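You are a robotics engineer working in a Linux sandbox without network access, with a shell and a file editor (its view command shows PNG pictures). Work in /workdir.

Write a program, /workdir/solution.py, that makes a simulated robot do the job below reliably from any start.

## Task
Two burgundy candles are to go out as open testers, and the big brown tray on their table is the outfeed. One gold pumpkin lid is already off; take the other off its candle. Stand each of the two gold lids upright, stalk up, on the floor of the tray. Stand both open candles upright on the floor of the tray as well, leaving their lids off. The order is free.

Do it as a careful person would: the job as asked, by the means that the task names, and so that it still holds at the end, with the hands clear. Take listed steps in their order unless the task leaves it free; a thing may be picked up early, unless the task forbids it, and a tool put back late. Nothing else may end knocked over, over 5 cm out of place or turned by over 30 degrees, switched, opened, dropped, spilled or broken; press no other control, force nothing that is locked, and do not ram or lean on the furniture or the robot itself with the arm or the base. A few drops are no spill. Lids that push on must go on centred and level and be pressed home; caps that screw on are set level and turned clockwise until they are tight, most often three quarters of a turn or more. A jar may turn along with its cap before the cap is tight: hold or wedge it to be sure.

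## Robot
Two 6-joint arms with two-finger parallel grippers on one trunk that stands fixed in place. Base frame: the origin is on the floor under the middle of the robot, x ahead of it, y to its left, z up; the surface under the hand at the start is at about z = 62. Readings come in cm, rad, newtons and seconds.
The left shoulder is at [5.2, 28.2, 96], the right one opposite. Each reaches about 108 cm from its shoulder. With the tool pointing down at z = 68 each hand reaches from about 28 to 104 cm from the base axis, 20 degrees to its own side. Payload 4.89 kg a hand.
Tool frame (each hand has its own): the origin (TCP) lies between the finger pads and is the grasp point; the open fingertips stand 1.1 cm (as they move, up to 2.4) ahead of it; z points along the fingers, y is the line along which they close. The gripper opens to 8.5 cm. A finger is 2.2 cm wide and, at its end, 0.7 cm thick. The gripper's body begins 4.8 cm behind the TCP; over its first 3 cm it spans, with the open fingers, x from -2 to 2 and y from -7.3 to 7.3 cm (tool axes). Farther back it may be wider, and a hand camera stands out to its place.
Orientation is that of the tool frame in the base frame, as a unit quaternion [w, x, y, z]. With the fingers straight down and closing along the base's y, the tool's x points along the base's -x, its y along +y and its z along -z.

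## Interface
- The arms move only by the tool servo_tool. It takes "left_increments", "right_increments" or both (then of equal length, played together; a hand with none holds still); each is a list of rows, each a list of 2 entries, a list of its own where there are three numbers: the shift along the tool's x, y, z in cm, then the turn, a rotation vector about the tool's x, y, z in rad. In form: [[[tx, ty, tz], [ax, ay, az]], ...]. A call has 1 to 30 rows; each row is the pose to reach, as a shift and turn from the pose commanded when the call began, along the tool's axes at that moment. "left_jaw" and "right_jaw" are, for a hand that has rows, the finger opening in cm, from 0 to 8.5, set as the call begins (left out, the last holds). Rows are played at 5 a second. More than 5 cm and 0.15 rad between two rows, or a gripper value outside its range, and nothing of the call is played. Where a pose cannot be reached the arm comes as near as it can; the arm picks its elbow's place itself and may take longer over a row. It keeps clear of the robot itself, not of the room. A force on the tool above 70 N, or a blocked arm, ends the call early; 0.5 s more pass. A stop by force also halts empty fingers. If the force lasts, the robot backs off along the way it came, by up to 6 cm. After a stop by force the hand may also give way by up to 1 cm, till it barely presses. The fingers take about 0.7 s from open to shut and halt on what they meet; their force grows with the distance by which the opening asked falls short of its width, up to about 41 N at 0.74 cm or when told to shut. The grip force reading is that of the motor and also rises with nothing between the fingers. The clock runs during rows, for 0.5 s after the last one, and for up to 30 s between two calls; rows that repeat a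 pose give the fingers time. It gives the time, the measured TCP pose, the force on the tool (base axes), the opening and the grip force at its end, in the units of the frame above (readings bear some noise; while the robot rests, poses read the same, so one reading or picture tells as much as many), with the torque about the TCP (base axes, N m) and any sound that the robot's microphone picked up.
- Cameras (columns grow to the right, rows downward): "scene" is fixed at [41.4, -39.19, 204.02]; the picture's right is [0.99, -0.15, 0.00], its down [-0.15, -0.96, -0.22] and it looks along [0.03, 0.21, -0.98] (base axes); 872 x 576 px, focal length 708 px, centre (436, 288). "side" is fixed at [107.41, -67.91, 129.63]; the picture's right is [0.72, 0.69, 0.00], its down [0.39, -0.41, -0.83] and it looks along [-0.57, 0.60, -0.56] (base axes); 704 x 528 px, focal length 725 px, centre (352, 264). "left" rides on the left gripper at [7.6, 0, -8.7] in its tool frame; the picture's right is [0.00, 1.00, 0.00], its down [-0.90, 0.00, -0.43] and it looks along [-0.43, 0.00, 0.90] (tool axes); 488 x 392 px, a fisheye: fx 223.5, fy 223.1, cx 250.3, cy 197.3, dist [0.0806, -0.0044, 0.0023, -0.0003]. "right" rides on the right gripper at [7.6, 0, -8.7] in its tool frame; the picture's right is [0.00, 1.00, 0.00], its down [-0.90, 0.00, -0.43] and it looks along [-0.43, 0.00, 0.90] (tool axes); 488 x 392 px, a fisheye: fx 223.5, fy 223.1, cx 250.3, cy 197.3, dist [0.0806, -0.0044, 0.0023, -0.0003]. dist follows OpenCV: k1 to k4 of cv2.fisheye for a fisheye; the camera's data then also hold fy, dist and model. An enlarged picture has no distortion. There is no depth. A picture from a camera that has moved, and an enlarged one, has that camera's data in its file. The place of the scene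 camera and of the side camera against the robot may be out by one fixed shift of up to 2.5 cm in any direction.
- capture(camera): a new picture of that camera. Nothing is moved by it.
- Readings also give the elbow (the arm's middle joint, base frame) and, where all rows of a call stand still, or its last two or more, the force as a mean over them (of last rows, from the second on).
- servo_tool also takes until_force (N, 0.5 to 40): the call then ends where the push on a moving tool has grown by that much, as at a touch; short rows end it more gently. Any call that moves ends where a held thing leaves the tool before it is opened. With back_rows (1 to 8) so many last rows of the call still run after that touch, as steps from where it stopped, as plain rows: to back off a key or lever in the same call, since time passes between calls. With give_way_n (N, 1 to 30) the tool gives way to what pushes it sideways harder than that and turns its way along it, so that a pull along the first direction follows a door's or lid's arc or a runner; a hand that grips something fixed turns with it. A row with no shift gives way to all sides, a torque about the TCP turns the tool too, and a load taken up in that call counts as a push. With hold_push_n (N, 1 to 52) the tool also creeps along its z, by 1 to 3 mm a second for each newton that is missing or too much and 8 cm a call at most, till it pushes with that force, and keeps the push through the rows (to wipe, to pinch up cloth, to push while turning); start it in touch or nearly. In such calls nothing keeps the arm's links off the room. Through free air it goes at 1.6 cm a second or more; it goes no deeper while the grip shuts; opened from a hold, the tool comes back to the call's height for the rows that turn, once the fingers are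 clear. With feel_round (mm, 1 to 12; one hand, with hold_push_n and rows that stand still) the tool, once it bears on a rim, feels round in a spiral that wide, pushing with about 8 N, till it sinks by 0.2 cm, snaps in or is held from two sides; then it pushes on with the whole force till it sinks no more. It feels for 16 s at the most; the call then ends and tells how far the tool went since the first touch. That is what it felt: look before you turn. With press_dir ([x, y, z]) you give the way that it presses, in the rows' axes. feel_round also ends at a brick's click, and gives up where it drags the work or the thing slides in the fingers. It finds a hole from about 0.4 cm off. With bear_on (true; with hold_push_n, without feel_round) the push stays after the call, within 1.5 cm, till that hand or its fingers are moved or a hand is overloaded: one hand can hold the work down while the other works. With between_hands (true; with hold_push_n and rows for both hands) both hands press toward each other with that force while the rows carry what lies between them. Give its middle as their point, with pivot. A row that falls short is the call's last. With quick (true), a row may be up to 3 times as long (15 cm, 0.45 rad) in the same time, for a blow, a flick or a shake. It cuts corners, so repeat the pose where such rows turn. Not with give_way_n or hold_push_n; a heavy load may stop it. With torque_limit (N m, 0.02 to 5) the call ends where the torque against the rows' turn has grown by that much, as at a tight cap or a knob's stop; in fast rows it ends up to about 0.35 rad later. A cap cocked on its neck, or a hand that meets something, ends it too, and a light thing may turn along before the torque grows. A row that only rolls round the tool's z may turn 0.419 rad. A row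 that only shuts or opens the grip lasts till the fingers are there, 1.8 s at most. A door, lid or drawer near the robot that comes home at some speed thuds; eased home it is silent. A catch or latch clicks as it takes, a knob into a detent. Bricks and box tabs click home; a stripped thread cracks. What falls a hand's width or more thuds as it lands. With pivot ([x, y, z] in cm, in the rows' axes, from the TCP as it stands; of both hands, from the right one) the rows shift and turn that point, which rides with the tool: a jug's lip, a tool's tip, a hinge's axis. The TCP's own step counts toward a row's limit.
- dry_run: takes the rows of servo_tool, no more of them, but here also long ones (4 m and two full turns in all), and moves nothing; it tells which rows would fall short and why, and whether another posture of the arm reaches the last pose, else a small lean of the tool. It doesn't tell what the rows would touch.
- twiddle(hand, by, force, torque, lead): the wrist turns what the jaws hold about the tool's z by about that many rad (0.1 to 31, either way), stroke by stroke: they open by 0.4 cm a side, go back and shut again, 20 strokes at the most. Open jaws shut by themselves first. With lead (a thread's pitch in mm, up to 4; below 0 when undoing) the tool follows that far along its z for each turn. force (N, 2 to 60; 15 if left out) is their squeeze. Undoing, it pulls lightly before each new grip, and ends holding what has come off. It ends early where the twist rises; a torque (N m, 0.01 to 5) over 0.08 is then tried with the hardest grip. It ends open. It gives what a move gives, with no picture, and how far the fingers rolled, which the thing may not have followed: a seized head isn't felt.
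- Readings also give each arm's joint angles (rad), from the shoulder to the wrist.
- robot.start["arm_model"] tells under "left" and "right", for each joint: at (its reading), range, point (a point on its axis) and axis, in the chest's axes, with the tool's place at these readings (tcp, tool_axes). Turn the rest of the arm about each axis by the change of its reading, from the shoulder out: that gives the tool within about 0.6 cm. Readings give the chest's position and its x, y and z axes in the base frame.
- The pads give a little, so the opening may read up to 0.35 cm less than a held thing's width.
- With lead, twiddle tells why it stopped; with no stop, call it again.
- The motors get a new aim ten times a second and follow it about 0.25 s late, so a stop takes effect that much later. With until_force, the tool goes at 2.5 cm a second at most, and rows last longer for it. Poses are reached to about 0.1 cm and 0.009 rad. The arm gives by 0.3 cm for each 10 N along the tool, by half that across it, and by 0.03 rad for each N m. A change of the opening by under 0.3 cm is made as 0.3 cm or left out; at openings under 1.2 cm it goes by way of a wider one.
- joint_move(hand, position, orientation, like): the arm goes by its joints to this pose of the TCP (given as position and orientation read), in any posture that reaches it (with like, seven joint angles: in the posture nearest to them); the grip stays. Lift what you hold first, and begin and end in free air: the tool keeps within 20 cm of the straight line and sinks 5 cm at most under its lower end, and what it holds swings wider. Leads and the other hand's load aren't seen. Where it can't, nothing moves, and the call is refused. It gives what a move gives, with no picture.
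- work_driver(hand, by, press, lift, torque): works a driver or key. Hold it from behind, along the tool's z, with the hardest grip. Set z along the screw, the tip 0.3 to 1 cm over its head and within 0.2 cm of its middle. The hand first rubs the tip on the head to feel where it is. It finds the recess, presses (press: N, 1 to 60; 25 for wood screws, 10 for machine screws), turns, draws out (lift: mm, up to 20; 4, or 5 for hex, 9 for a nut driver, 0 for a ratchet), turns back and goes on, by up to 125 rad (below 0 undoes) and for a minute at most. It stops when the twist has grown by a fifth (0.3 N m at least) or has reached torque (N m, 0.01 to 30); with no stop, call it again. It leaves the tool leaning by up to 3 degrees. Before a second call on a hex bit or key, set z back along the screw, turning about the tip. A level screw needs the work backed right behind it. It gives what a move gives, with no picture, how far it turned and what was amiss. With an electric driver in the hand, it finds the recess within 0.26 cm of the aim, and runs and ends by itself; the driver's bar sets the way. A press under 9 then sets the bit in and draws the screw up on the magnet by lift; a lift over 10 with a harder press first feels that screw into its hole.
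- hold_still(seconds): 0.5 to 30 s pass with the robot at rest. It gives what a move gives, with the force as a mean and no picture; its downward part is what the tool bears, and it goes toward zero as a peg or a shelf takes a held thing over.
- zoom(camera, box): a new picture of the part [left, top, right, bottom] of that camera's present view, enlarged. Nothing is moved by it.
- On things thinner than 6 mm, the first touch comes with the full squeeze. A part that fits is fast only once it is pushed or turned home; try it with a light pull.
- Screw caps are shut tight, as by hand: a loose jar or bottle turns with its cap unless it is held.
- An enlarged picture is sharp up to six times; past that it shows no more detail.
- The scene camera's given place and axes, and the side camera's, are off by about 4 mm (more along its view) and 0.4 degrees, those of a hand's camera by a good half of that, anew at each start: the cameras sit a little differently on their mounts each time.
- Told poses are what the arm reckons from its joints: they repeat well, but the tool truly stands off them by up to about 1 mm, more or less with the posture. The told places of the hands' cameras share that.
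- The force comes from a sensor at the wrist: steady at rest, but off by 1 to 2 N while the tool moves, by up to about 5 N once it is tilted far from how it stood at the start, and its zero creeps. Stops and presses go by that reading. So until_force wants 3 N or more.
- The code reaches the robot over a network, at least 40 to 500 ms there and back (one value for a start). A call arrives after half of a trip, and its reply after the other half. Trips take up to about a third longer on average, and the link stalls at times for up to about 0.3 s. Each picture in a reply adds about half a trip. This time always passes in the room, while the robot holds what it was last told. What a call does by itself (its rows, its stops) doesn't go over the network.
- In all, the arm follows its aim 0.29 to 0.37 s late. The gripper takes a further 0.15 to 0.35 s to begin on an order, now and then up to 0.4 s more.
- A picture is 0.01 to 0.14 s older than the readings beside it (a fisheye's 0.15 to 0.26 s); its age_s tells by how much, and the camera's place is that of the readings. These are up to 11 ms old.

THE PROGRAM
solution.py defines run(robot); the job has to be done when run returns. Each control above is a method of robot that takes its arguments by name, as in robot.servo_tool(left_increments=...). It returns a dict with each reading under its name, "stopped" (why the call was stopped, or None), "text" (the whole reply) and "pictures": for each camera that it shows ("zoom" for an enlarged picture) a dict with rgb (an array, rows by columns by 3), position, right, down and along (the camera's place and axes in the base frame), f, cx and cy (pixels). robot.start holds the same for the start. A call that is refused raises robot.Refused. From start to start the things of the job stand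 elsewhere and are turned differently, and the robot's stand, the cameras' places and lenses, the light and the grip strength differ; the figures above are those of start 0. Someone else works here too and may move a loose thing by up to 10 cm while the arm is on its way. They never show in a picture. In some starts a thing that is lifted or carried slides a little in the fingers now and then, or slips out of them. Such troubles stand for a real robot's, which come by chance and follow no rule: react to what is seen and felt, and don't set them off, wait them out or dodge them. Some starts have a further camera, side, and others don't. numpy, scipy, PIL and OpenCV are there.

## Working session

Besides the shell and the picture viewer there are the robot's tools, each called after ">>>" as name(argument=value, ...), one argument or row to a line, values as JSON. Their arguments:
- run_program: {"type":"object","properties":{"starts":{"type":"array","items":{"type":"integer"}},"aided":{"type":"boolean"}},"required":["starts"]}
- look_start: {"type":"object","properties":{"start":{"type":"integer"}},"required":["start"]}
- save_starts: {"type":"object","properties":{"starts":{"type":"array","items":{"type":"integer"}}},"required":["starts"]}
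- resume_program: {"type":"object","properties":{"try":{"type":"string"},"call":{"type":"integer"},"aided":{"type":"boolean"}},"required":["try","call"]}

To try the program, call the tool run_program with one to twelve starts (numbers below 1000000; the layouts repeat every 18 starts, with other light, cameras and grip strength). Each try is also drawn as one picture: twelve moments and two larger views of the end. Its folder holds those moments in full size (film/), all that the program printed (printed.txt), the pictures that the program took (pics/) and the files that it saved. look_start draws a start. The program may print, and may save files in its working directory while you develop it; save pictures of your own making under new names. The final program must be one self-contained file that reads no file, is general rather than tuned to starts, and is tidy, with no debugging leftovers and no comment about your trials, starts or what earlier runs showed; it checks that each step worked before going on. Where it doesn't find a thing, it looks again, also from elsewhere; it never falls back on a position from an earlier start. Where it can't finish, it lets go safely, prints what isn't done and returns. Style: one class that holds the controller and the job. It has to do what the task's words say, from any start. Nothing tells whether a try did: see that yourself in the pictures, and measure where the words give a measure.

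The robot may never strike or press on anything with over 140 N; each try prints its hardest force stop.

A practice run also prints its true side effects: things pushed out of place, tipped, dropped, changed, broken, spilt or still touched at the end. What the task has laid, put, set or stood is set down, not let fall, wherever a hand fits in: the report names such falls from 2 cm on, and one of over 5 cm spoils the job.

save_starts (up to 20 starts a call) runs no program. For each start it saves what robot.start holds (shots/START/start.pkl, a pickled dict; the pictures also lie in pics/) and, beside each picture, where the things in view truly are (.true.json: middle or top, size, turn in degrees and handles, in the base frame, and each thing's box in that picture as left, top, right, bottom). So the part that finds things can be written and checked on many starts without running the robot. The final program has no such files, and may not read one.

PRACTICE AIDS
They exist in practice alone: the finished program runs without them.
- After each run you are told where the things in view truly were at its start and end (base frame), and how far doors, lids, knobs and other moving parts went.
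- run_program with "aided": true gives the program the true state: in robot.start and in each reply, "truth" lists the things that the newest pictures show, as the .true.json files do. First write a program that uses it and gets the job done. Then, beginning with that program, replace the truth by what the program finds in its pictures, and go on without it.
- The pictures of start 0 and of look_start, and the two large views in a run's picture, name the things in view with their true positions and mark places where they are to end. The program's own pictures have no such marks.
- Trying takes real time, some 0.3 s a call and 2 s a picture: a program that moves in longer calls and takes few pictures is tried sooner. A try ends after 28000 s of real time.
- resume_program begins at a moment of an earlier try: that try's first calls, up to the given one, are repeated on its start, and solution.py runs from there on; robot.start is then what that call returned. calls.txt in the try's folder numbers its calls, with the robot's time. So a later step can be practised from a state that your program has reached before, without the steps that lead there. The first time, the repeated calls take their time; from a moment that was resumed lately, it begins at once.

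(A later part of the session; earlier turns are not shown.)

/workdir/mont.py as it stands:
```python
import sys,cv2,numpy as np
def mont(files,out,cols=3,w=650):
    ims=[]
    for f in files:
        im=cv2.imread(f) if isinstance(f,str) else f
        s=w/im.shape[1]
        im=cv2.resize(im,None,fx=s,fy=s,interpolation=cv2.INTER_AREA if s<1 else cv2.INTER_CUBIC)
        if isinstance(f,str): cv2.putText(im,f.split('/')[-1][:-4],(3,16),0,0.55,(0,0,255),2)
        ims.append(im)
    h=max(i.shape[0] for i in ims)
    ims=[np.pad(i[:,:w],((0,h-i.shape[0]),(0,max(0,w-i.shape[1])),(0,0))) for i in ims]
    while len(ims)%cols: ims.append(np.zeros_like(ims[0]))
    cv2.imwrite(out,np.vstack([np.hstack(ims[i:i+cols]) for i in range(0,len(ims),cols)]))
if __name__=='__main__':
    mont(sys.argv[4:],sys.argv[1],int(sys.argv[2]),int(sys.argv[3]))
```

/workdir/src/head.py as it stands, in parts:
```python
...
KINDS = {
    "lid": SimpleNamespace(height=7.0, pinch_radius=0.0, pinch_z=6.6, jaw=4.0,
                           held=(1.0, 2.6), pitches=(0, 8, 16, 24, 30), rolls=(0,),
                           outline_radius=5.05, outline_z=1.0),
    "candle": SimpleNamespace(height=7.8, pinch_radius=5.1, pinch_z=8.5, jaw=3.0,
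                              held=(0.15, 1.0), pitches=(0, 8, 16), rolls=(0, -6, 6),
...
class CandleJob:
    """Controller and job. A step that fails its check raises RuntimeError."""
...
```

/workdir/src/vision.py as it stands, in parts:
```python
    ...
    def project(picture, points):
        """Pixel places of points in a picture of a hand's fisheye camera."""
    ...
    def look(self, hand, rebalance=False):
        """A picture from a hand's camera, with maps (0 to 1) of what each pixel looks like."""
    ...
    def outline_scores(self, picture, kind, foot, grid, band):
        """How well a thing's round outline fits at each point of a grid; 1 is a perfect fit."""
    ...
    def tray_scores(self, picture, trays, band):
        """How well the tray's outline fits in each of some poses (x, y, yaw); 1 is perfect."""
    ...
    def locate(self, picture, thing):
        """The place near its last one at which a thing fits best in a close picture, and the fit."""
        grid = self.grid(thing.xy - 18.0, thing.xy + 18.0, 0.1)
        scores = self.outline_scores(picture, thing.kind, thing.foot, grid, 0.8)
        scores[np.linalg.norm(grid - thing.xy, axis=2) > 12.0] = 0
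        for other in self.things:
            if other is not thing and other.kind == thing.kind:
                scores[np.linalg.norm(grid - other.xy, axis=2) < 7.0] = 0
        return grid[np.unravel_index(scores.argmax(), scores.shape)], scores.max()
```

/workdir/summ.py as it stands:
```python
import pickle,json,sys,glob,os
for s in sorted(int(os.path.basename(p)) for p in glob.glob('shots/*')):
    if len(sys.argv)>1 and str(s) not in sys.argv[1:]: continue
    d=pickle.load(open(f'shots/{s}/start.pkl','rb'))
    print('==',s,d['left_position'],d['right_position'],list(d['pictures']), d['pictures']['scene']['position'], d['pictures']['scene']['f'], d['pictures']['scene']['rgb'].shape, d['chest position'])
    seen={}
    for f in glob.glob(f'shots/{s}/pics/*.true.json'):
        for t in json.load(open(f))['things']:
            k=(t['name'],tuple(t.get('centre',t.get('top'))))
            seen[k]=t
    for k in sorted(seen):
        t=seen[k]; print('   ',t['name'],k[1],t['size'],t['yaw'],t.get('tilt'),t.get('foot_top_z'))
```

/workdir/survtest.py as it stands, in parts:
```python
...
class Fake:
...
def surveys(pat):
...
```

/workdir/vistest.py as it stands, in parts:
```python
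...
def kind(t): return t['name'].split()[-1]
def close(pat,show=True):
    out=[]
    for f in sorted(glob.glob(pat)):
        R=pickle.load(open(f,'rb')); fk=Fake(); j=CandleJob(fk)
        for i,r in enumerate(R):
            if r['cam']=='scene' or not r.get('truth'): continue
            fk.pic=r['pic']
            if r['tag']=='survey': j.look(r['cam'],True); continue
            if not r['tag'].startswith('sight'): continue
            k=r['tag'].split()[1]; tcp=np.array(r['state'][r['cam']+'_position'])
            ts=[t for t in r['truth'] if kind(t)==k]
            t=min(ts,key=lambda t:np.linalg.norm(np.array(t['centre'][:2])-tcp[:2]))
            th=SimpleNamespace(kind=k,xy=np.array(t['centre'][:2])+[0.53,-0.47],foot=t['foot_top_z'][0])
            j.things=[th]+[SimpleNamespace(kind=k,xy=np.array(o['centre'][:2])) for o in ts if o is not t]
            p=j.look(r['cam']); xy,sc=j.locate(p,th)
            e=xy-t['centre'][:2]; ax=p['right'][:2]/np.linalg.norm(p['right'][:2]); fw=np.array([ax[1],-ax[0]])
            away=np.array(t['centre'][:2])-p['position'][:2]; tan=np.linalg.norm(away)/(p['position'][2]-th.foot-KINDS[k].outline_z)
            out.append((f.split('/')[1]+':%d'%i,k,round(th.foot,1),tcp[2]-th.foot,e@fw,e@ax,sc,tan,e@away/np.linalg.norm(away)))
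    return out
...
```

View /workdir/my/s1.png

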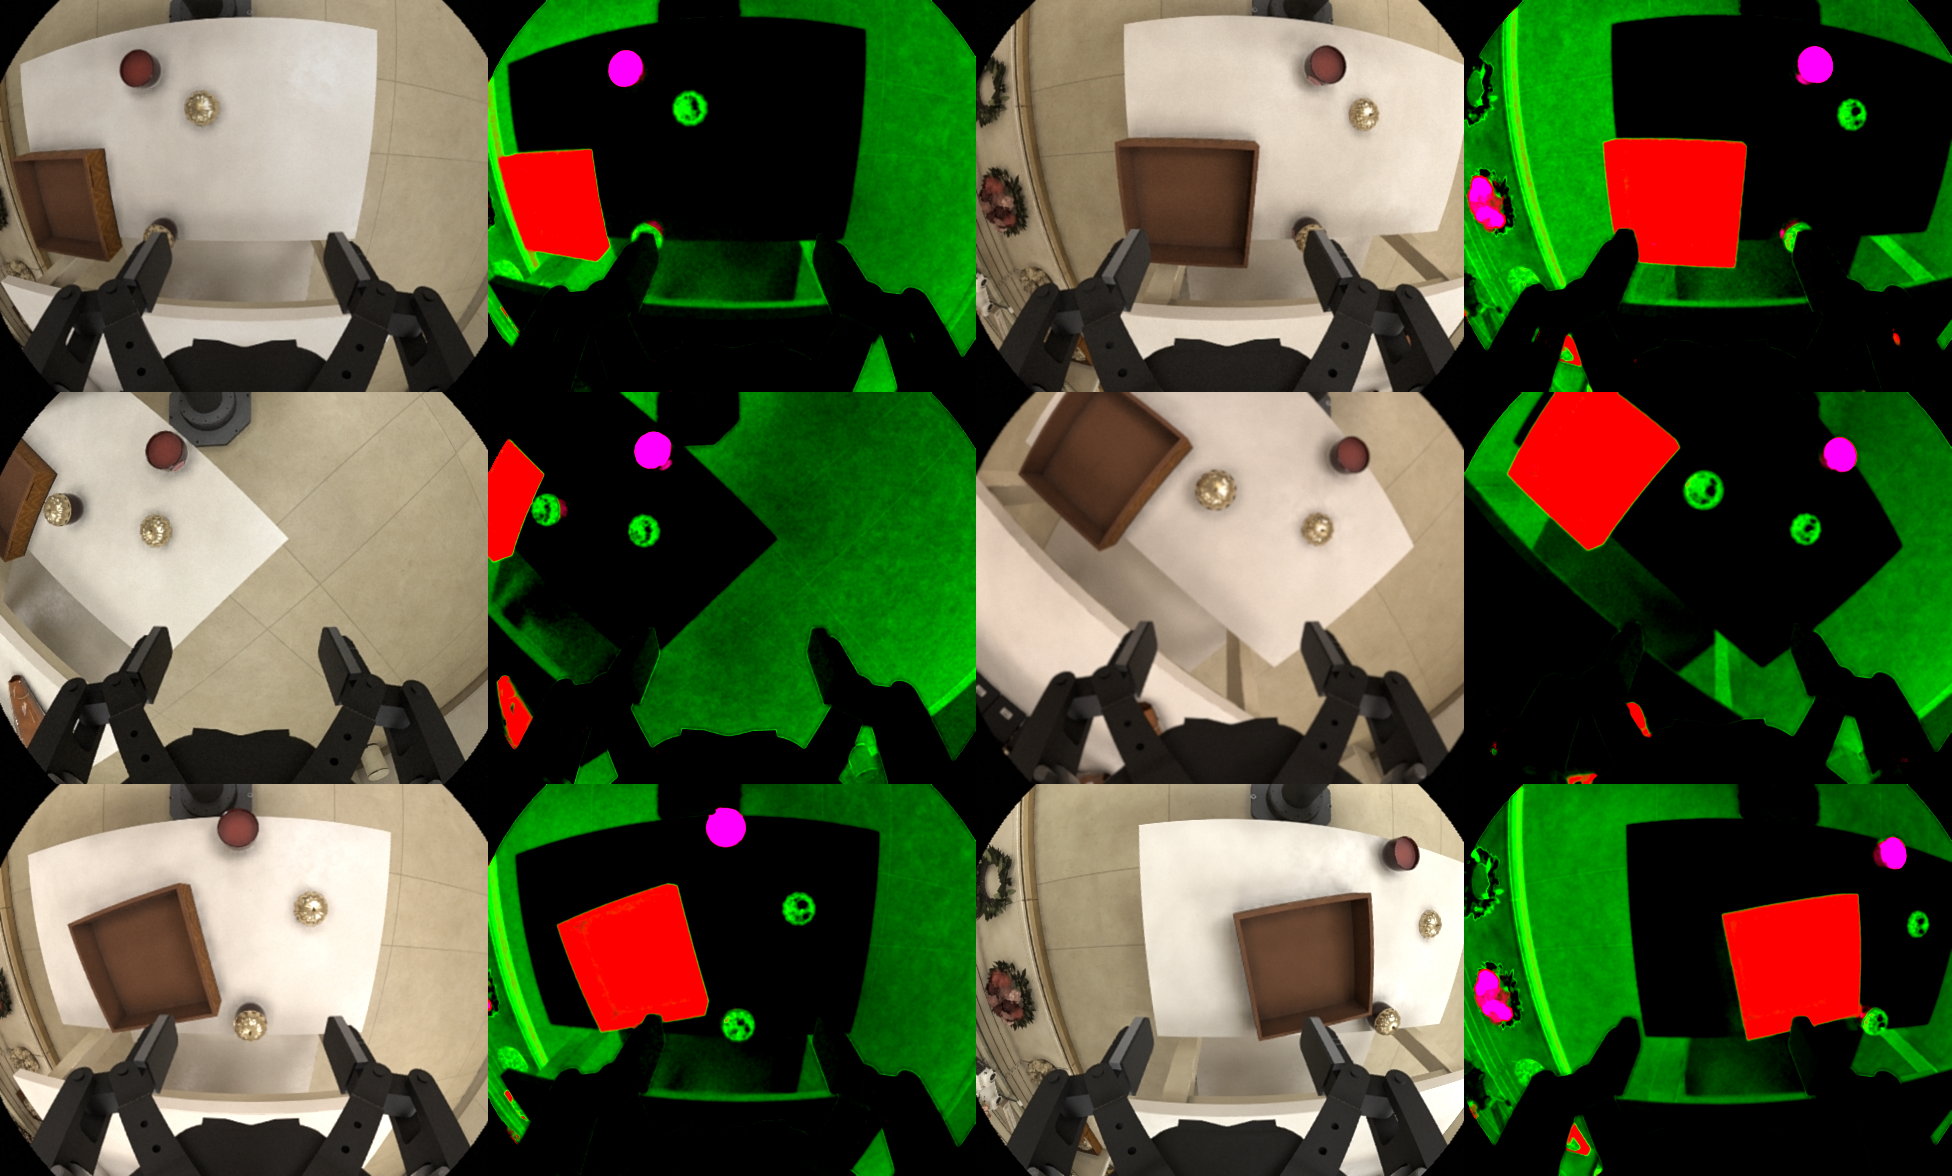

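```bash
cd /workdir && python3 summ.py | grep -E "==|tray" | cut -c1-150; python3 - <<'EOF'
from survtest import *
for name,a,b,truth in surveys('runs/006_start6/rec.pkl'):
    fk=Fake(); j=CandleJob(fk); pics=[]
    for r in (a,b):
        fk.pic=r['pic']; pics.append(j.look(r['cam'],True))
        print({k:v for k,v in r['pic'].items() if k!='rgb'})
    tt=[t for t in truth if t['name'].startswith('upper')][0]
    print([t for t in truth if 'tray' in t['name']])
    T=np.array([[*tt['top'][:2],np.radians(tt['yaw'])]])
    print([j.tray_scores(p,T,1.0) for p in pics])
EOF
```

```text
== 0 [58.51, 25.55, 89.28] [54.21, -28.99, 93.22] ['scene', 'right', 'left', 'side'] [ 41.4  -39.19 204.02] 707.5 (576, 872, 3) [-0.0, -0.01, 95.98]
    kraft wreath tray (62.6, -33.1, 67.2) [39.0, 39.0, 10.5] -170.0 0 [62.0, 72.5]
    upper left wreath tray (62.7, -33.1, 62.4) [36.0, 36.0] -170.0 None None
== 1 [60.79, 21.04, 97.92] [56.2, -38.52, 87.6] ['scene', 'right', 'left', 'side'] [ 86.74 -12.79 173.24] 607.7 (576, 872, 3) [-0.02, -0.01, 95.99]
    kraft wreath tray (71.7, -38.8, 67.2) [39.0, 39.0, 10.5] 169.0 0 [62.0, 72.5]
    upper left wreath tray (71.8, -38.8, 62.4) [36.0, 36.0] 168.0 None None
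== 2 [76.94, 23.73, 87.52] [73.05, -33.17, 91.81] ['scene', 'right', 'left', 'side'] [ 67.38 -24.35 179.82] 709.8 (576, 872, 3) [-0.0, 0.01, 95.98]
    kraft wreath tray (44.3, -37.6, 67.2) [39.0, 39.0, 10.5] 173.0 0 [62.0, 72.5]
    upper left wreath tray (44.4, -37.6, 62.4) [36.0, 36.0] 173.0 None None
== 3 [60.55, 35.84, 97.99] [64.08, -8.33, 98.35] ['scene', 'right', 'left', 'side'] [ 21.12  17.22 173.68] 762.8 (576, 872, 3) [0.01, -0.01, 96.0]
    kraft wreath tray (48.8, -23.9, 67.2) [39.0, 39.0, 10.5] 104.0 0 [62.0, 72.5]
    upper left wreath tray (48.8, -24.0, 62.4) [36.0, 36.0] 103.0 None None
== 4 [71.27, 22.5, 92.01] [68.95, -38.68, 91.9] ['scene', 'right', 'left', 'side'] [ 59.5  -27.55 218.45] 579.5 (576, 872, 3) [-0.0, 0.03, 95.99]
    kraft wreath tray (68.1, -48.9, 67.2) [39.0, 39.0, 10.5] 161.0 0 [62.0, 72.5]
    upper left wreath tray (68.2, -48.9, 62.4) [36.0, 36.0] 160.0 None None
== 5 [52.44, 43.02, 94.93] [55.97, 3.06, 89.57] ['scene', 'right', 'left', 'side'] [ 34.33   2.14 178.87] 679.3 (576, 872, 3) [-0.01, -0.0, 96.0]
    kraft wreath tray (52.5, -19.9, 67.2) [39.0, 39.0, 10.5] 44.0 0 [62.0, 72.5]
    upper left wreath tray (52.4, -20.0, 62.4) [36.0, 36.0] 43.0 None None
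== 6 [56.07, -1.34, 89.1] [48.18, -60.21, 97.71] ['scene', 'right', 'left', 'side'] [ 40.58 -50.78 171.63] 513.4 (576, 872, 3) [0.0, 0.01, 96.0]
    kraft wreath tray (40.3, -73.1, 67.2) [39.0, 39.0, 10.5] -134.0 0 [62.0, 72.5]
    upper left wreath tray (40.4, -73.0, 62.4) [36.0, 36.0] -134.0 None None
== 7 [67.05, 39.73, 94.54] [69.1, -11.41, 87.56] ['scene', 'right', 'left', 'side'] [ 57.82  15.34 166.89] 476.4 (576, 872, 3) [0.01, 0.01, 96.01]
    kraft wreath tray (76.1, -10.9, 67.2) [39.0, 39.0, 10.5] 102.0 0 [62.0, 72.5]
    upper left wreath tray (76.1, -11.0, 62.4) [36.0, 36.0] 102.0 None None
== 8 [61.88, 43.04, 90.38] [54.23, -13.99, 91.66] ['scene', 'right', 'left', 'side'] [ 25.01  10.07 173.39] 667.7 (576, 872, 3) [-0.01, -0.0, 95.99]
    kraft wreath tray (57.6, -28.1, 67.2) [39.0, 39.0, 10.5] -51.0 0 [62.0, 72.5]
    upper left wreath tray (57.5, -28.0, 62.4) [36.0, 36.0] -52.0 None None
== 9 [65.75, 36.81, 89.99] [56.15, -21.57, 97.59] ['scene', 'right', 'left', 'side'] [ 52.6   25.55 170.23] 558.1 (576, 872, 3) [-0.01, -0.02, 96.01]
    kraft wreath tray (67.9, -38.2, 67.2) [39.0, 39.0, 10.5] 159.0 0 [62.0, 72.5]
    upper left wreath tray (68.0, -38.3, 62.4) [36.0, 36.0] 158.0 None None
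== 10 [68.85, 41.66, 88.44] [63.65, -25.3, 91.93] ['scene', 'right', 'left', 'side'] [ 32.3   18.66 176.74] 603.2 (576, 872, 3) [-0.01, 0.01, 96.0]
    kraft wreath tray (51.4, -41.3, 67.2) [39.0, 39.0, 10.5] -13.0 0 [62.0, 72.5]
    upper left wreath tray (51.3, -41.3, 62.4) [36.0, 36.0] -14.0 None None
== 11 [55.32, 8.94, 92.06] [53.01, -38.62, 96.96] ['scene', 'right', 'left', 'side'] [ 96.93 -13.32 171.55] 600.9 (576, 872, 3) [0.02, -0.0, 96.01]
    kraft wreath tray (84.0, -47.9, 67.2) [39.0, 39.0, 10.5] 178.0 0 [62.0, 72.5]
    upper left wreath tray (84.1, -47.9, 62.4) [36.0, 36.0] 177.0 None None
== 12 [57.55, 29.4, 91.14] [66.88, -28.7, 97.16] ['scene', 'right', 'left', 'side'] [ 80.41 -40.61 168.03] 556.3 (576, 872, 3) [-0.0, -0.0, 95.99]
    kraft wreath tray (79.1, -27.0, 67.2) [39.0, 39.0, 10.5] 132.0 0 [62.0, 72.5]
    upper left wreath tray (79.2, -27.1, 62.4) [36.0, 36.0] 131.0 None None
== 13 [69.95, 15.72, 89.54] [69.26, -34.08, 96.99] ['scene', 'right', 'left', 'side'] [ 51.22  -5.31 170.06] 617.6 (576, 872, 3) [-0.0, 0.02, 96.01]
    kraft wreath tray (69.0, -42.5, 67.2) [39.0, 39.0, 10.5] 180.0 0 [62.0, 72.5]
    upper left wreath tray (69.1, -42.5, 62.4) [36.0, 36.0] 179.0 None None
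== 14 [69.21, 30.47, 92.91] [60.66, -24.9, 97.98] ['scene', 'right', 'left', 'side'] [ 87.06 -21.31 207.17] 791.3 (576, 872, 3) [-0.0, 0.02, 95.98]
    kraft wreath tray (78.0, -35.1, 67.2) [39.0, 39.0, 10.5] 154.0 0 [62.0, 72.5]
    upper left wreath tray (78.1, -35.2, 62.4) [36.0, 36.0] 153.0 None None
== 15 [51.79, 41.14, 89.41] [54.64, -12.59, 98.05] ['scene', 'right', 'left', 'side'] [ 67.17 -11.01 180.59] 559.7 (576, 872, 3) [-0.01, -0.0, 96.02]
    upper left wreath tray (68.3, -42.1, 62.4) [36.0, 36.0] -86.0 None None
== 16 [56.74, 30.61, 91.77] [63.92, -9.3, 90.68] ['scene', 'right', 'left', 'side'] [ 64.95   0.58 174.04] 601.7 (576, 872, 3) [-0.01, 0.0, 95.99]
    kraft wreath tray (68.9, -26.5, 67.2) [39.0, 39.0, 10.5] 155.0 0 [62.0, 72.5]
    upper left wreath tray (69.0, -26.6, 62.4) [36.0, 36.0] 154.0 None None
== 17 [53.82, 33.28, 97.59] [70.04, -20.24, 92.98] ['scene', 'right', 'left', 'side'] [ 74.27 -16.53 178.52] 430.0 (576, 872, 3) [0.01, -0.02, 96.0]
    kraft wreath tray (79.3, -37.2, 67.2) [39.0, 39.0, 10.5] -109.0 0 [62.0, 72.5]
    upper left wreath tray (79.3, -37.1, 62.4) [36.0, 36.0] -109.0 None None
{'position': array([ 57.03,  21.99, 130.27]), 'right': array([ 0.,  1., -0.]), 'down': array([0.93, 0.  , 0.36]), 'along': array([ 0.36, -0.  , -0.93]), 'f': 223.5, 'cx': 250.3, 'cy': 197.3, 'fy': 223.1, 'dist': array([ 0.08, -0.  ,  0.  , -0.  ]), 'model': 'fisheye', 'age_s': 0.225}
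{'position': array([ 56.98, -35.94, 130.19]), 'right': array([0., 1., 0.]), 'down': array([ 0.93, -0.  ,  0.36]), 'along': array([ 0.36,  0.  , -0.93]), 'f': 223.5, 'cx': 250.3, 'cy': 197.3, 'fy': 223.1, 'dist': array([ 0.08, -0.  ,  0.  , -0.  ]), 'model': 'fisheye', 'age_s': 0.187}
[{'name': 'upper left wreath tray', 'top': [40.4, -73.0, 62.4], 'size': [36.0, 36.0], 'yaw': -134.0}]
[array([0.32], dtype=float32), array([0.52], dtype=float32)]
{'position': array([ 57.19,  22.04, 130.31]), 'right': array([-0.,  1.,  0.]), 'down': array([0.93, 0.  , 0.36]), 'along': array([ 0.36,  0.  , -0.93]), 'f': 223.5, 'cx': 250.3, 'cy': 197.3, 'fy': 223.1, 'dist': array([ 0.08, -0.  ,  0.  , -0.  ]), 'model': 'fisheye', 'age_s': 0.224}
{'position': array([ 57.2 , -36.02, 130.3 ]), 'right': array([-0.01,  1.  , -0.01]), 'down': array([0.94, 0.01, 0.35]), 'along': array([ 0.35, -0.  , -0.94]), 'f': 223.5, 'cx': 250.3, 'cy': 197.3, 'fy': 223.1, 'dist': array([ 0.08, -0.  ,  0.  , -0.  ]), 'model': 'fisheye', 'age_s': 0.176}
[{'name': 'upper left wreath tray', 'top': [40.4, -73.0, 62.4], 'size': [36.0, 36.0], 'yaw': -134.0}]
[array([0.31], dtype=float32), array([0.51], dtype=float32)]
```

```bash
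cd /workdir && cat > worst.py <<'EOF'
from vistest import *
from mont import mont
k=sys.argv[2]; n=int(sys.argv[3])
o=[a for a in close(sys.argv[1]) if a[1]==k]
o.sort(key=lambda a:-np.hypot(a[4],a[5]))
ims=[]
for a in o[:n]:
    d,i=a[0].split(':'); R=pickle.load(open(f'runs/{d}/rec.pkl','rb')); r=R[int(i)]
    fk=Fake(); j=CandleJob(fk)
    for q in R[:int(i)]:
        if q['tag']=='survey' and q['cam']==r['cam']: fk.pic=q['pic']; j.look(r['cam'],True)
    fk.pic=r['pic']; p=j.look(r['cam'])
    tcp=np.array(r['state'][r['cam']+'_position'])
    t=min([t for t in r['truth'] if kind(t)==k],key=lambda t:np.linalg.norm(np.array(t['centre'][:2])-tcp[:2]))
    an=np.linspace(0,6.28,40); S=KINDS[k]
    P=np.c_[t['centre'][0]+S.outline_radius*np.cos(an),t['centre'][1]+S.outline_radius*np.sin(an),np.full(40,t['foot_top_z'][0]+S.outline_z)]
    u,v=j.project(p,P); cu,cv=int(u.mean()),int(v.mean())
    for im in (p['rgb'][...,::-1].copy(),np.dstack([(p[k]*255).astype(np.uint8)]*3)):
        im=cv2.resize(np.pad(im,((110,110),(110,110),(0,0)))[cv:cv+220,cu:cu+220],None,fx=2,fy=2)
        for x,y in zip(u,v): cv2.circle(im,(int((x-cu+110.5)*2),int((y-cv+110.5)*2)),1,(255,0,0),-1)
        cv2.putText(im,f"{a[0]} {a[4]:.2f} {a[5]:.2f} s{a[6]:.2f} t{t['tilt']}",(3,16),0,0.55,(0,0,255),2)
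        ims.append(im)
mont(ims,'my/w.png',4,440)
EOF
python3 worst.py 'runs/00[56]*/rec.pkl' lid 8
```

```text
(no output)
```

View /workdir/my/w.png

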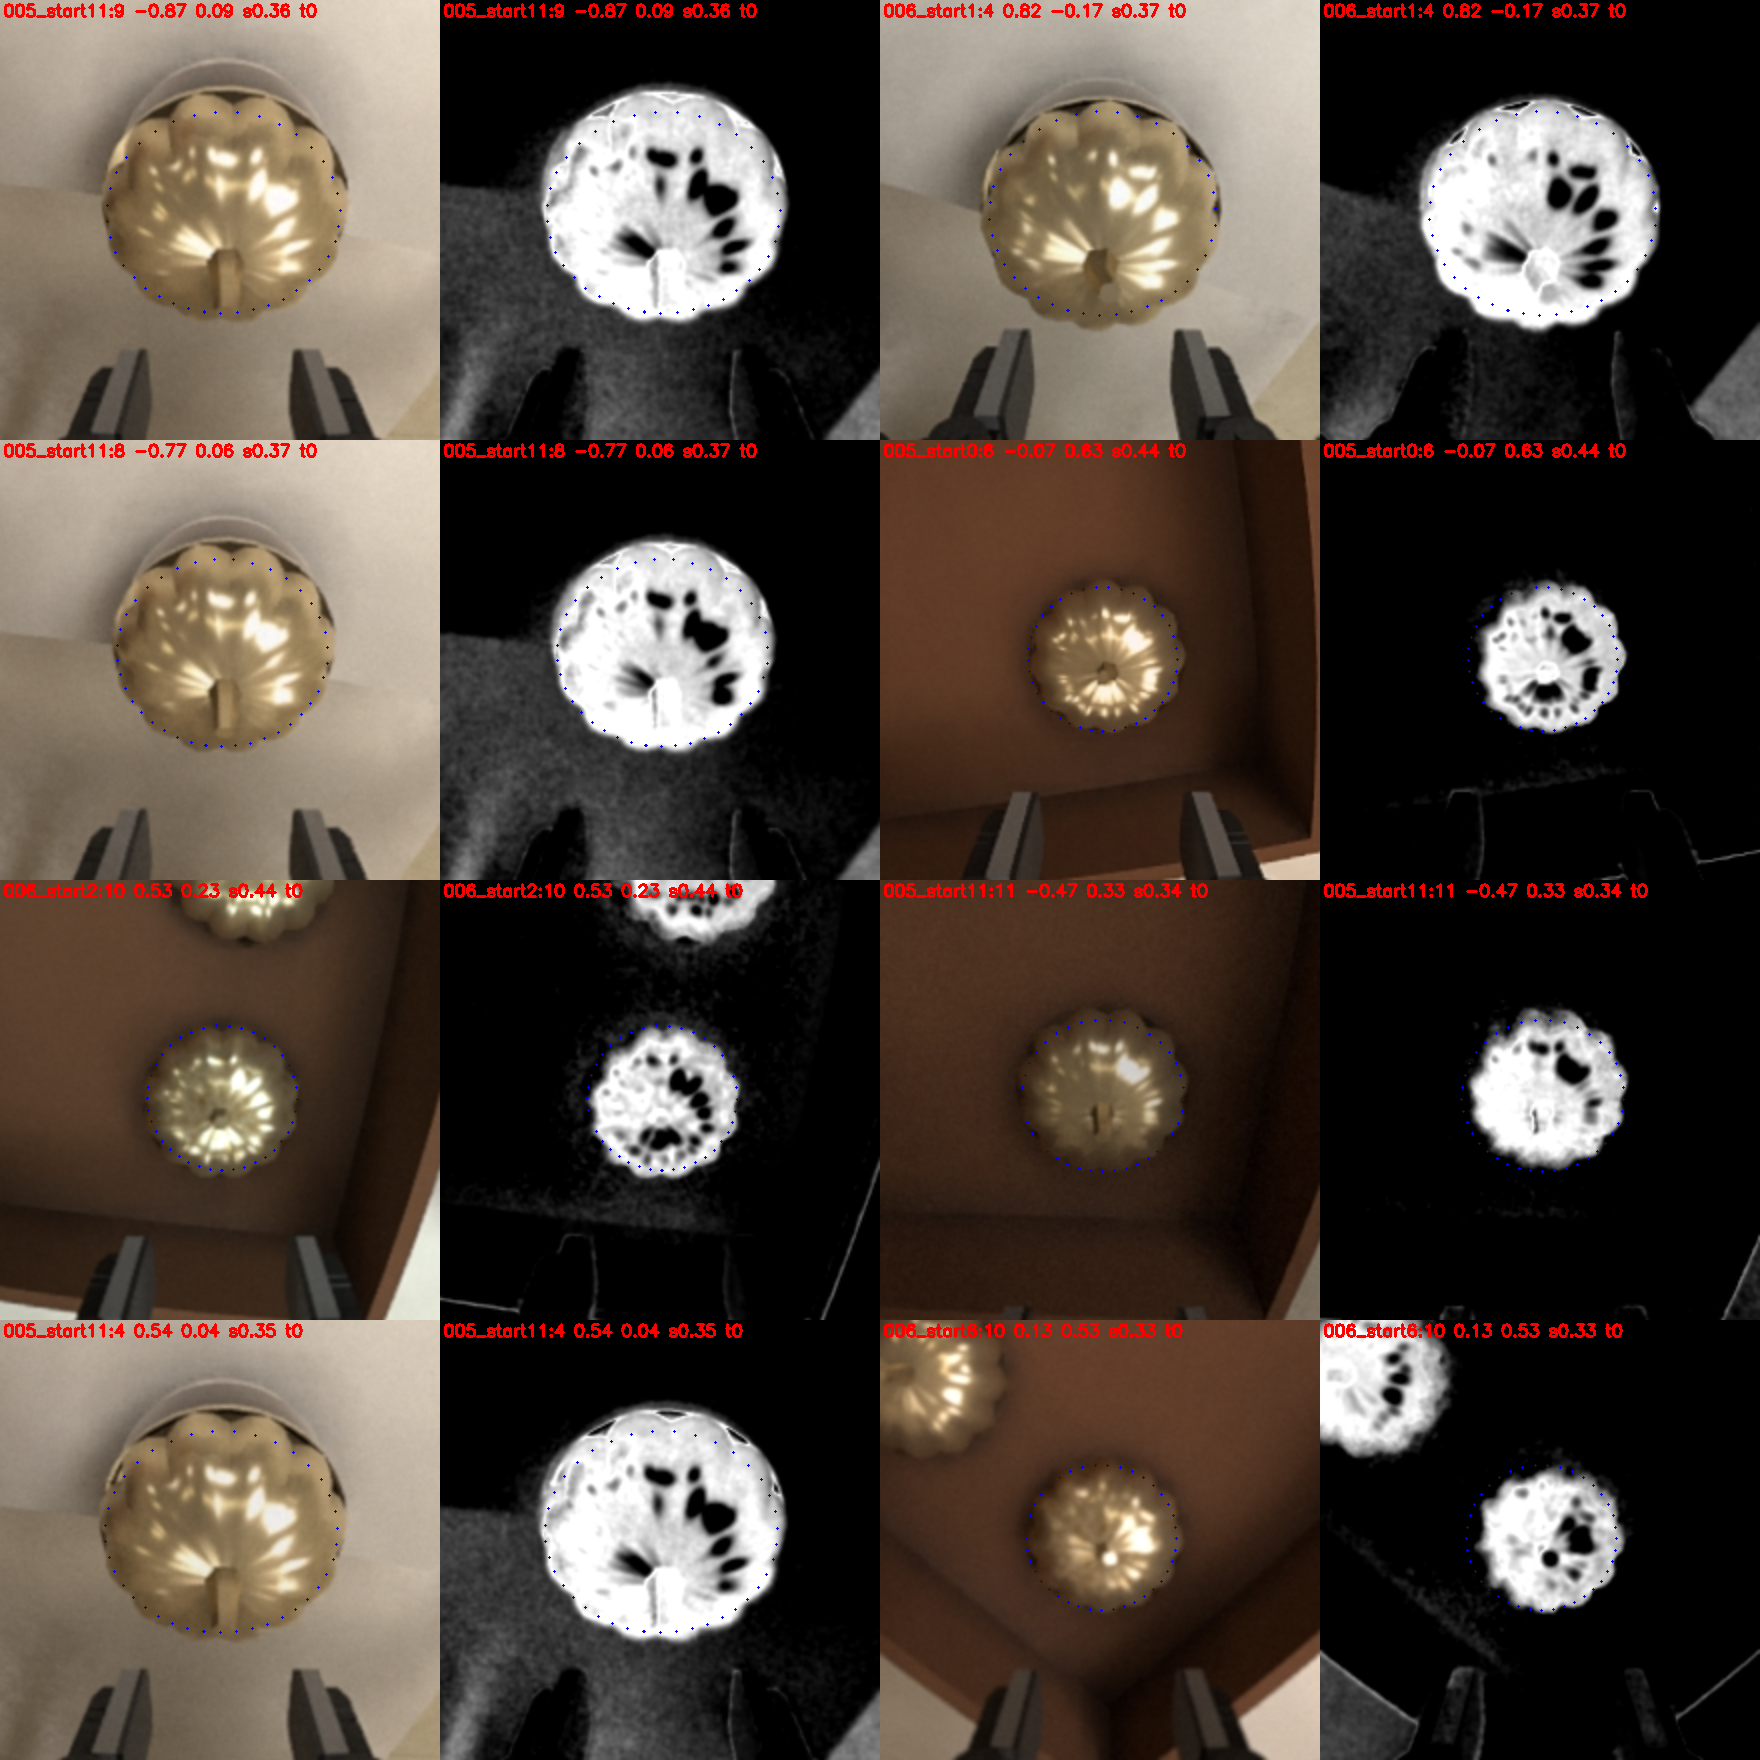

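```bash
cd /workdir && cat > sweep.py <<'EOF'
from vistest import *
import itertools
np.set_printoptions(precision=2,suppress=True,linewidth=200)
def cases(pat):
    out=[]
    for f in sorted(glob.glob(pat)):
        R=pickle.load(open(f,'rb')); fk=Fake(); j=CandleJob(fk)
        for i,r in enumerate(R):
            if r['cam']=='scene' or not r.get('truth'): continue
            fk.pic=r['pic']
            if r['tag']=='survey': j.look(r['cam'],True); continue
            if not r['tag'].startswith('sight'): continue
            k=r['tag'].split()[1]; tcp=np.array(r['state'][r['cam']+'_position'])
            t=min([t for t in r['truth'] if kind(t)==k],key=lambda t:np.linalg.norm(np.array(t['centre'][:2])-tcp[:2]))
            out.append((f.split('/')[1]+':%d'%i,k,t,tcp,j.look(r['cam'])))
    return out
if __name__=='__main__':
  C=cases('runs/00[56]*/rec.pkl'); j=CandleJob(Fake())
  for k,rs,zs in (('lid',[(5.05,),(5.3,),(4.7,5.1,5.5,5.9)],(1.0,1.4)),('candle',[(5.15,),(5.3,),(4.9,5.15,5.4)],(7.8,))):
    for radii,z,band in itertools.product(rs,zs,(0.8,1.3,1.8)):
        G={}
        for name,kk,t,tcp,p in C:
            if kk!=k: continue
            c=np.array(t['centre'][:2]); foot=t['foot_top_z'][0]
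            grid=j.grid(c-11.03,c+11,0.1); S=[]
            for r in radii:
                KINDS[k].outline_radius=r; KINDS[k].outline_z=z
                S.append(j.outline_scores(p,k,foot,grid,band))
            S=np.max(S,0); S[np.linalg.norm(grid-c,axis=2)>3]=0
            e=grid[np.unravel_index(S.argmax(),S.shape)]-c
            ax=p['right'][:2]/np.linalg.norm(p['right'][:2]); fw=np.array([ax[1],-ax[0]])
            key=('up' if foot>66 else 'tray' if foot>62.2 else 'table')+('L' if tcp[2]-foot<13.6 else 'H')
            G.setdefault(key,[]).append((e@fw,e@ax,np.linalg.norm(e),S.max()))
        print(k,radii,z,band,' | '.join(f"{g} m{np.mean(v,0)[0]:.2f} rms{np.sqrt(np.mean(np.array(v)[:,2]**2)):.2f} mx{np.max(v,0)[2]:.2f} s{np.min(v,0)[3]:.2f}" for g,v in sorted(G.items())))
EOF
python3 sweep.py
```

```text
lid (5.05,) 1.0 0.8 tableH m-0.11 rms0.28 mx0.56 s0.52 | tableL m0.11 rms0.29 mx0.51 s0.42 | trayH m0.02 rms0.35 mx0.60 s0.23 | upH m-0.03 rms0.34 mx0.83 s0.35 | upL m0.15 rms0.43 mx0.83 s0.35
lid (5.05,) 1.0 1.3 tableH m-0.10 rms0.27 mx0.56 s0.63 | tableL m0.13 rms0.26 mx0.43 s0.56 | trayH m0.09 rms0.46 mx1.39 s0.32 | upH m0.01 rms0.23 mx0.46 s0.47 | upL m0.18 rms0.33 mx0.67 s0.45
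lid (5.05,) 1.0 1.8 tableH m-0.07 rms0.26 mx0.56 s0.66 | tableL m0.13 rms0.26 mx0.43 s0.62 | trayH m0.12 rms0.47 mx1.26 s0.41 | upH m0.00 rms0.22 mx0.44 s0.55 | upL m0.15 rms0.30 mx0.57 s0.52
lid (5.05,) 1.4 0.8 tableH m-0.21 rms0.32 mx0.53 s0.49 | tableL m-0.10 rms0.25 mx0.53 s0.50 | trayH m-0.13 rms0.34 mx0.63 s0.22 | upH m-0.26 rms0.38 mx0.84 s0.40 | upL m-0.16 rms0.36 mx0.94 s0.38
lid (5.05,) 1.4 1.3 tableH m-0.20 rms0.31 mx0.53 s0.61 | tableL m-0.07 rms0.21 mx0.44 s0.62 | trayH m-0.09 rms0.36 mx0.69 s0.30 | upH m-0.25 rms0.34 mx0.65 s0.54 | upL m-0.11 rms0.24 mx0.46 s0.51
lid (5.05,) 1.4 1.8 tableH m-0.17 rms0.30 mx0.56 s0.66 | tableL m-0.05 rms0.22 mx0.46 s0.67 | trayH m-0.02 rms0.46 mx1.42 s0.38 | upH m-0.23 rms0.32 mx0.56 s0.61 | upL m-0.12 rms0.25 mx0.46 s0.58
lid (5.3,) 1.0 0.8 tableH m-0.12 rms0.27 mx0.56 s0.34 | tableL m0.07 rms0.22 mx0.43 s0.44 | trayH m-0.15 rms0.35 mx0.77 s0.18 | upH m-0.13 rms0.26 mx0.51 s0.41 | upL m-0.04 rms0.26 mx0.53 s0.43
lid (5.3,) 1.0 1.3 tableH m-0.10 rms0.27 mx0.56 s0.48 | tableL m0.08 rms0.23 mx0.43 s0.57 | trayH m-0.11 rms0.31 mx0.64 s0.26 | upH m-0.13 rms0.26 mx0.51 s0.54 | upL m0.00 rms0.21 mx0.37 s0.55
lid (5.3,) 1.0 1.8 tableH m-0.07 rms0.24 mx0.46 s0.56 | tableL m0.10 rms0.24 mx0.43 s0.63 | trayH m0.01 rms0.52 mx1.75 s0.32 | upH m-0.09 rms0.25 mx0.51 s0.60 | upL m0.02 rms0.22 mx0.43 s0.62
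lid (5.3,) 1.4 0.8 tableH m-0.22 rms0.32 mx0.53 s0.29 | tableL m-0.09 rms0.23 mx0.39 s0.34 | trayH m-0.30 rms0.48 mx0.89 s0.17 | upH m-0.29 rms0.39 mx0.65 s0.34 | upL m-0.22 rms0.36 mx0.65 s0.36
lid (5.3,) 1.4 1.3 tableH m-0.21 rms0.32 mx0.53 s0.43 | tableL m-0.07 rms0.22 mx0.34 s0.48 | trayH m-0.26 rms0.42 mx0.80 s0.24 | upH m-0.26 rms0.35 mx0.59 s0.46 | upL m-0.18 rms0.30 mx0.53 s0.47
lid (5.3,) 1.4 1.8 tableH m-0.15 rms0.29 mx0.56 s0.52 | tableL m-0.06 rms0.21 mx0.34 s0.56 | trayH m-0.12 rms0.59 mx1.80 s0.30 | upH m-0.23 rms0.33 mx0.59 s0.54 | upL m-0.16 rms0.28 mx0.51 s0.55
lid (4.7, 5.1, 5.5, 5.9) 1.0 0.8 tableH m-0.11 rms0.28 mx0.56 s0.49 | tableL m0.08 rms0.25 mx0.51 s0.49 | trayH m0.24 rms0.51 mx0.85 s0.38 | upH m-0.11 rms0.24 mx0.46 s0.47 | upL m0.00 rms0.23 mx0.44 s0.46
lid (4.7, 5.1, 5.5, 5.9) 1.0 1.3 tableH m-0.10 rms0.27 mx0.56 s0.61 | tableL m0.09 rms0.25 mx0.51 s0.61 | trayH m0.22 rms0.51 mx0.85 s0.51 | upH m-0.08 rms0.23 mx0.46 s0.59 | upL m0.03 rms0.23 mx0.46 s0.58
lid (4.7, 5.1, 5.5, 5.9) 1.0 1.8 tableH m-0.07 rms0.26 mx0.56 s0.67 | tableL m0.10 rms0.24 mx0.43 s0.67 | trayH m0.22 rms0.51 mx0.85 s0.58 | upH m-0.07 rms0.24 mx0.46 s0.66 | upL m0.04 rms0.22 mx0.46 s0.64
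lid (4.7, 5.1, 5.5, 5.9) 1.4 0.8 tableH m-0.21 rms0.32 mx0.53 s0.46 | tableL m-0.11 rms0.23 mx0.44 s0.51 | trayH m0.11 rms0.45 mx0.79 s0.34 | upH m-0.30 rms0.39 mx0.74 s0.44 | upL m-0.20 rms0.29 mx0.56 s0.45
lid (4.7, 5.1, 5.5, 5.9) 1.4 1.3 tableH m-0.20 rms0.31 mx0.53 s0.59 | tableL m-0.07 rms0.21 mx0.44 s0.63 | trayH m0.11 rms0.45 mx0.82 s0.49 | upH m-0.26 rms0.35 mx0.65 s0.57 | upL m-0.18 rms0.28 mx0.56 s0.57
lid (4.7, 5.1, 5.5, 5.9) 1.4 1.8 tableH m-0.16 rms0.29 mx0.56 s0.64 | tableL m-0.07 rms0.21 mx0.44 s0.68 | trayH m0.10 rms0.46 mx0.82 s0.56 | upH m-0.24 rms0.32 mx0.56 s0.63 | upL m-0.17 rms0.28 mx0.56 s0.63
candle (5.15,) 7.8 0.8 tableH m-0.16 rms0.28 mx0.44 s0.51 | tableL m-0.13 rms0.44 mx1.57 s0.44 | trayH m-0.11 rms0.27 mx0.58 s0.56
candle (5.15,) 7.8 1.3 tableH m-0.15 rms0.29 mx0.45 s0.66 | tableL m-0.13 rms0.45 mx1.66 s0.56 | trayH m-0.11 rms0.27 mx0.58 s0.70
candle (5.15,) 7.8 1.8 tableH m-0.17 rms0.30 mx0.49 s0.73 | tableL m-0.13 rms0.45 mx1.66 s0.60 | trayH m-0.10 rms0.27 mx0.58 s0.77
candle (5.3,) 7.8 0.8 tableH m-0.16 rms0.39 mx0.96 s0.38 | tableL m-0.00 rms0.46 mx1.45 s0.35 | trayH m-0.09 rms0.28 mx0.68 s0.47
candle (5.3,) 7.8 1.3 tableH m-0.14 rms0.38 mx0.96 s0.52 | tableL m-0.01 rms0.44 mx1.47 s0.46 | trayH m-0.10 rms0.28 mx0.68 s0.62
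candle (5.3,) 7.8 1.8 tableH m-0.13 rms0.34 mx0.76 s0.61 | tableL m-0.01 rms0.44 mx1.47 s0.52 | trayH m-0.10 rms0.28 mx0.68 s0.71
candle (4.9, 5.15, 5.4) 7.8 0.8 tableH m-0.17 rms0.32 mx0.62 s0.71 | tableL m-0.19 rms0.45 mx1.78 s0.58 | trayH m-0.08 rms0.26 mx0.58 s0.64
candle (4.9, 5.15, 5.4) 7.8 1.3 tableH m-0.17 rms0.32 mx0.62 s0.82 | tableL m-0.19 rms0.45 mx1.78 s0.64 | trayH m-0.08 rms0.26 mx0.58 s0.75
candle (4.9, 5.15, 5.4) 7.8 1.8 tableH m-0.17 rms0.32 mx0.62 s0.86 | tableL m-0.20 rms0.47 mx1.88 s0.68 | trayH m-0.08 rms0.26 mx0.58 s0.81
```

```bash
cd /workdir && sed -i 's/outline_radius=5.05, outline_z=1.0/outline_radius=5.2, outline_z=1.0/' src/head.py && sed -i 's/thing.foot, grid, 0.8)/thing.foot, grid, 1.4)/' src/vision.py && python3 worst.py 'runs/00[56]*/rec.pkl' candle 6
```

```text
(no output)
```

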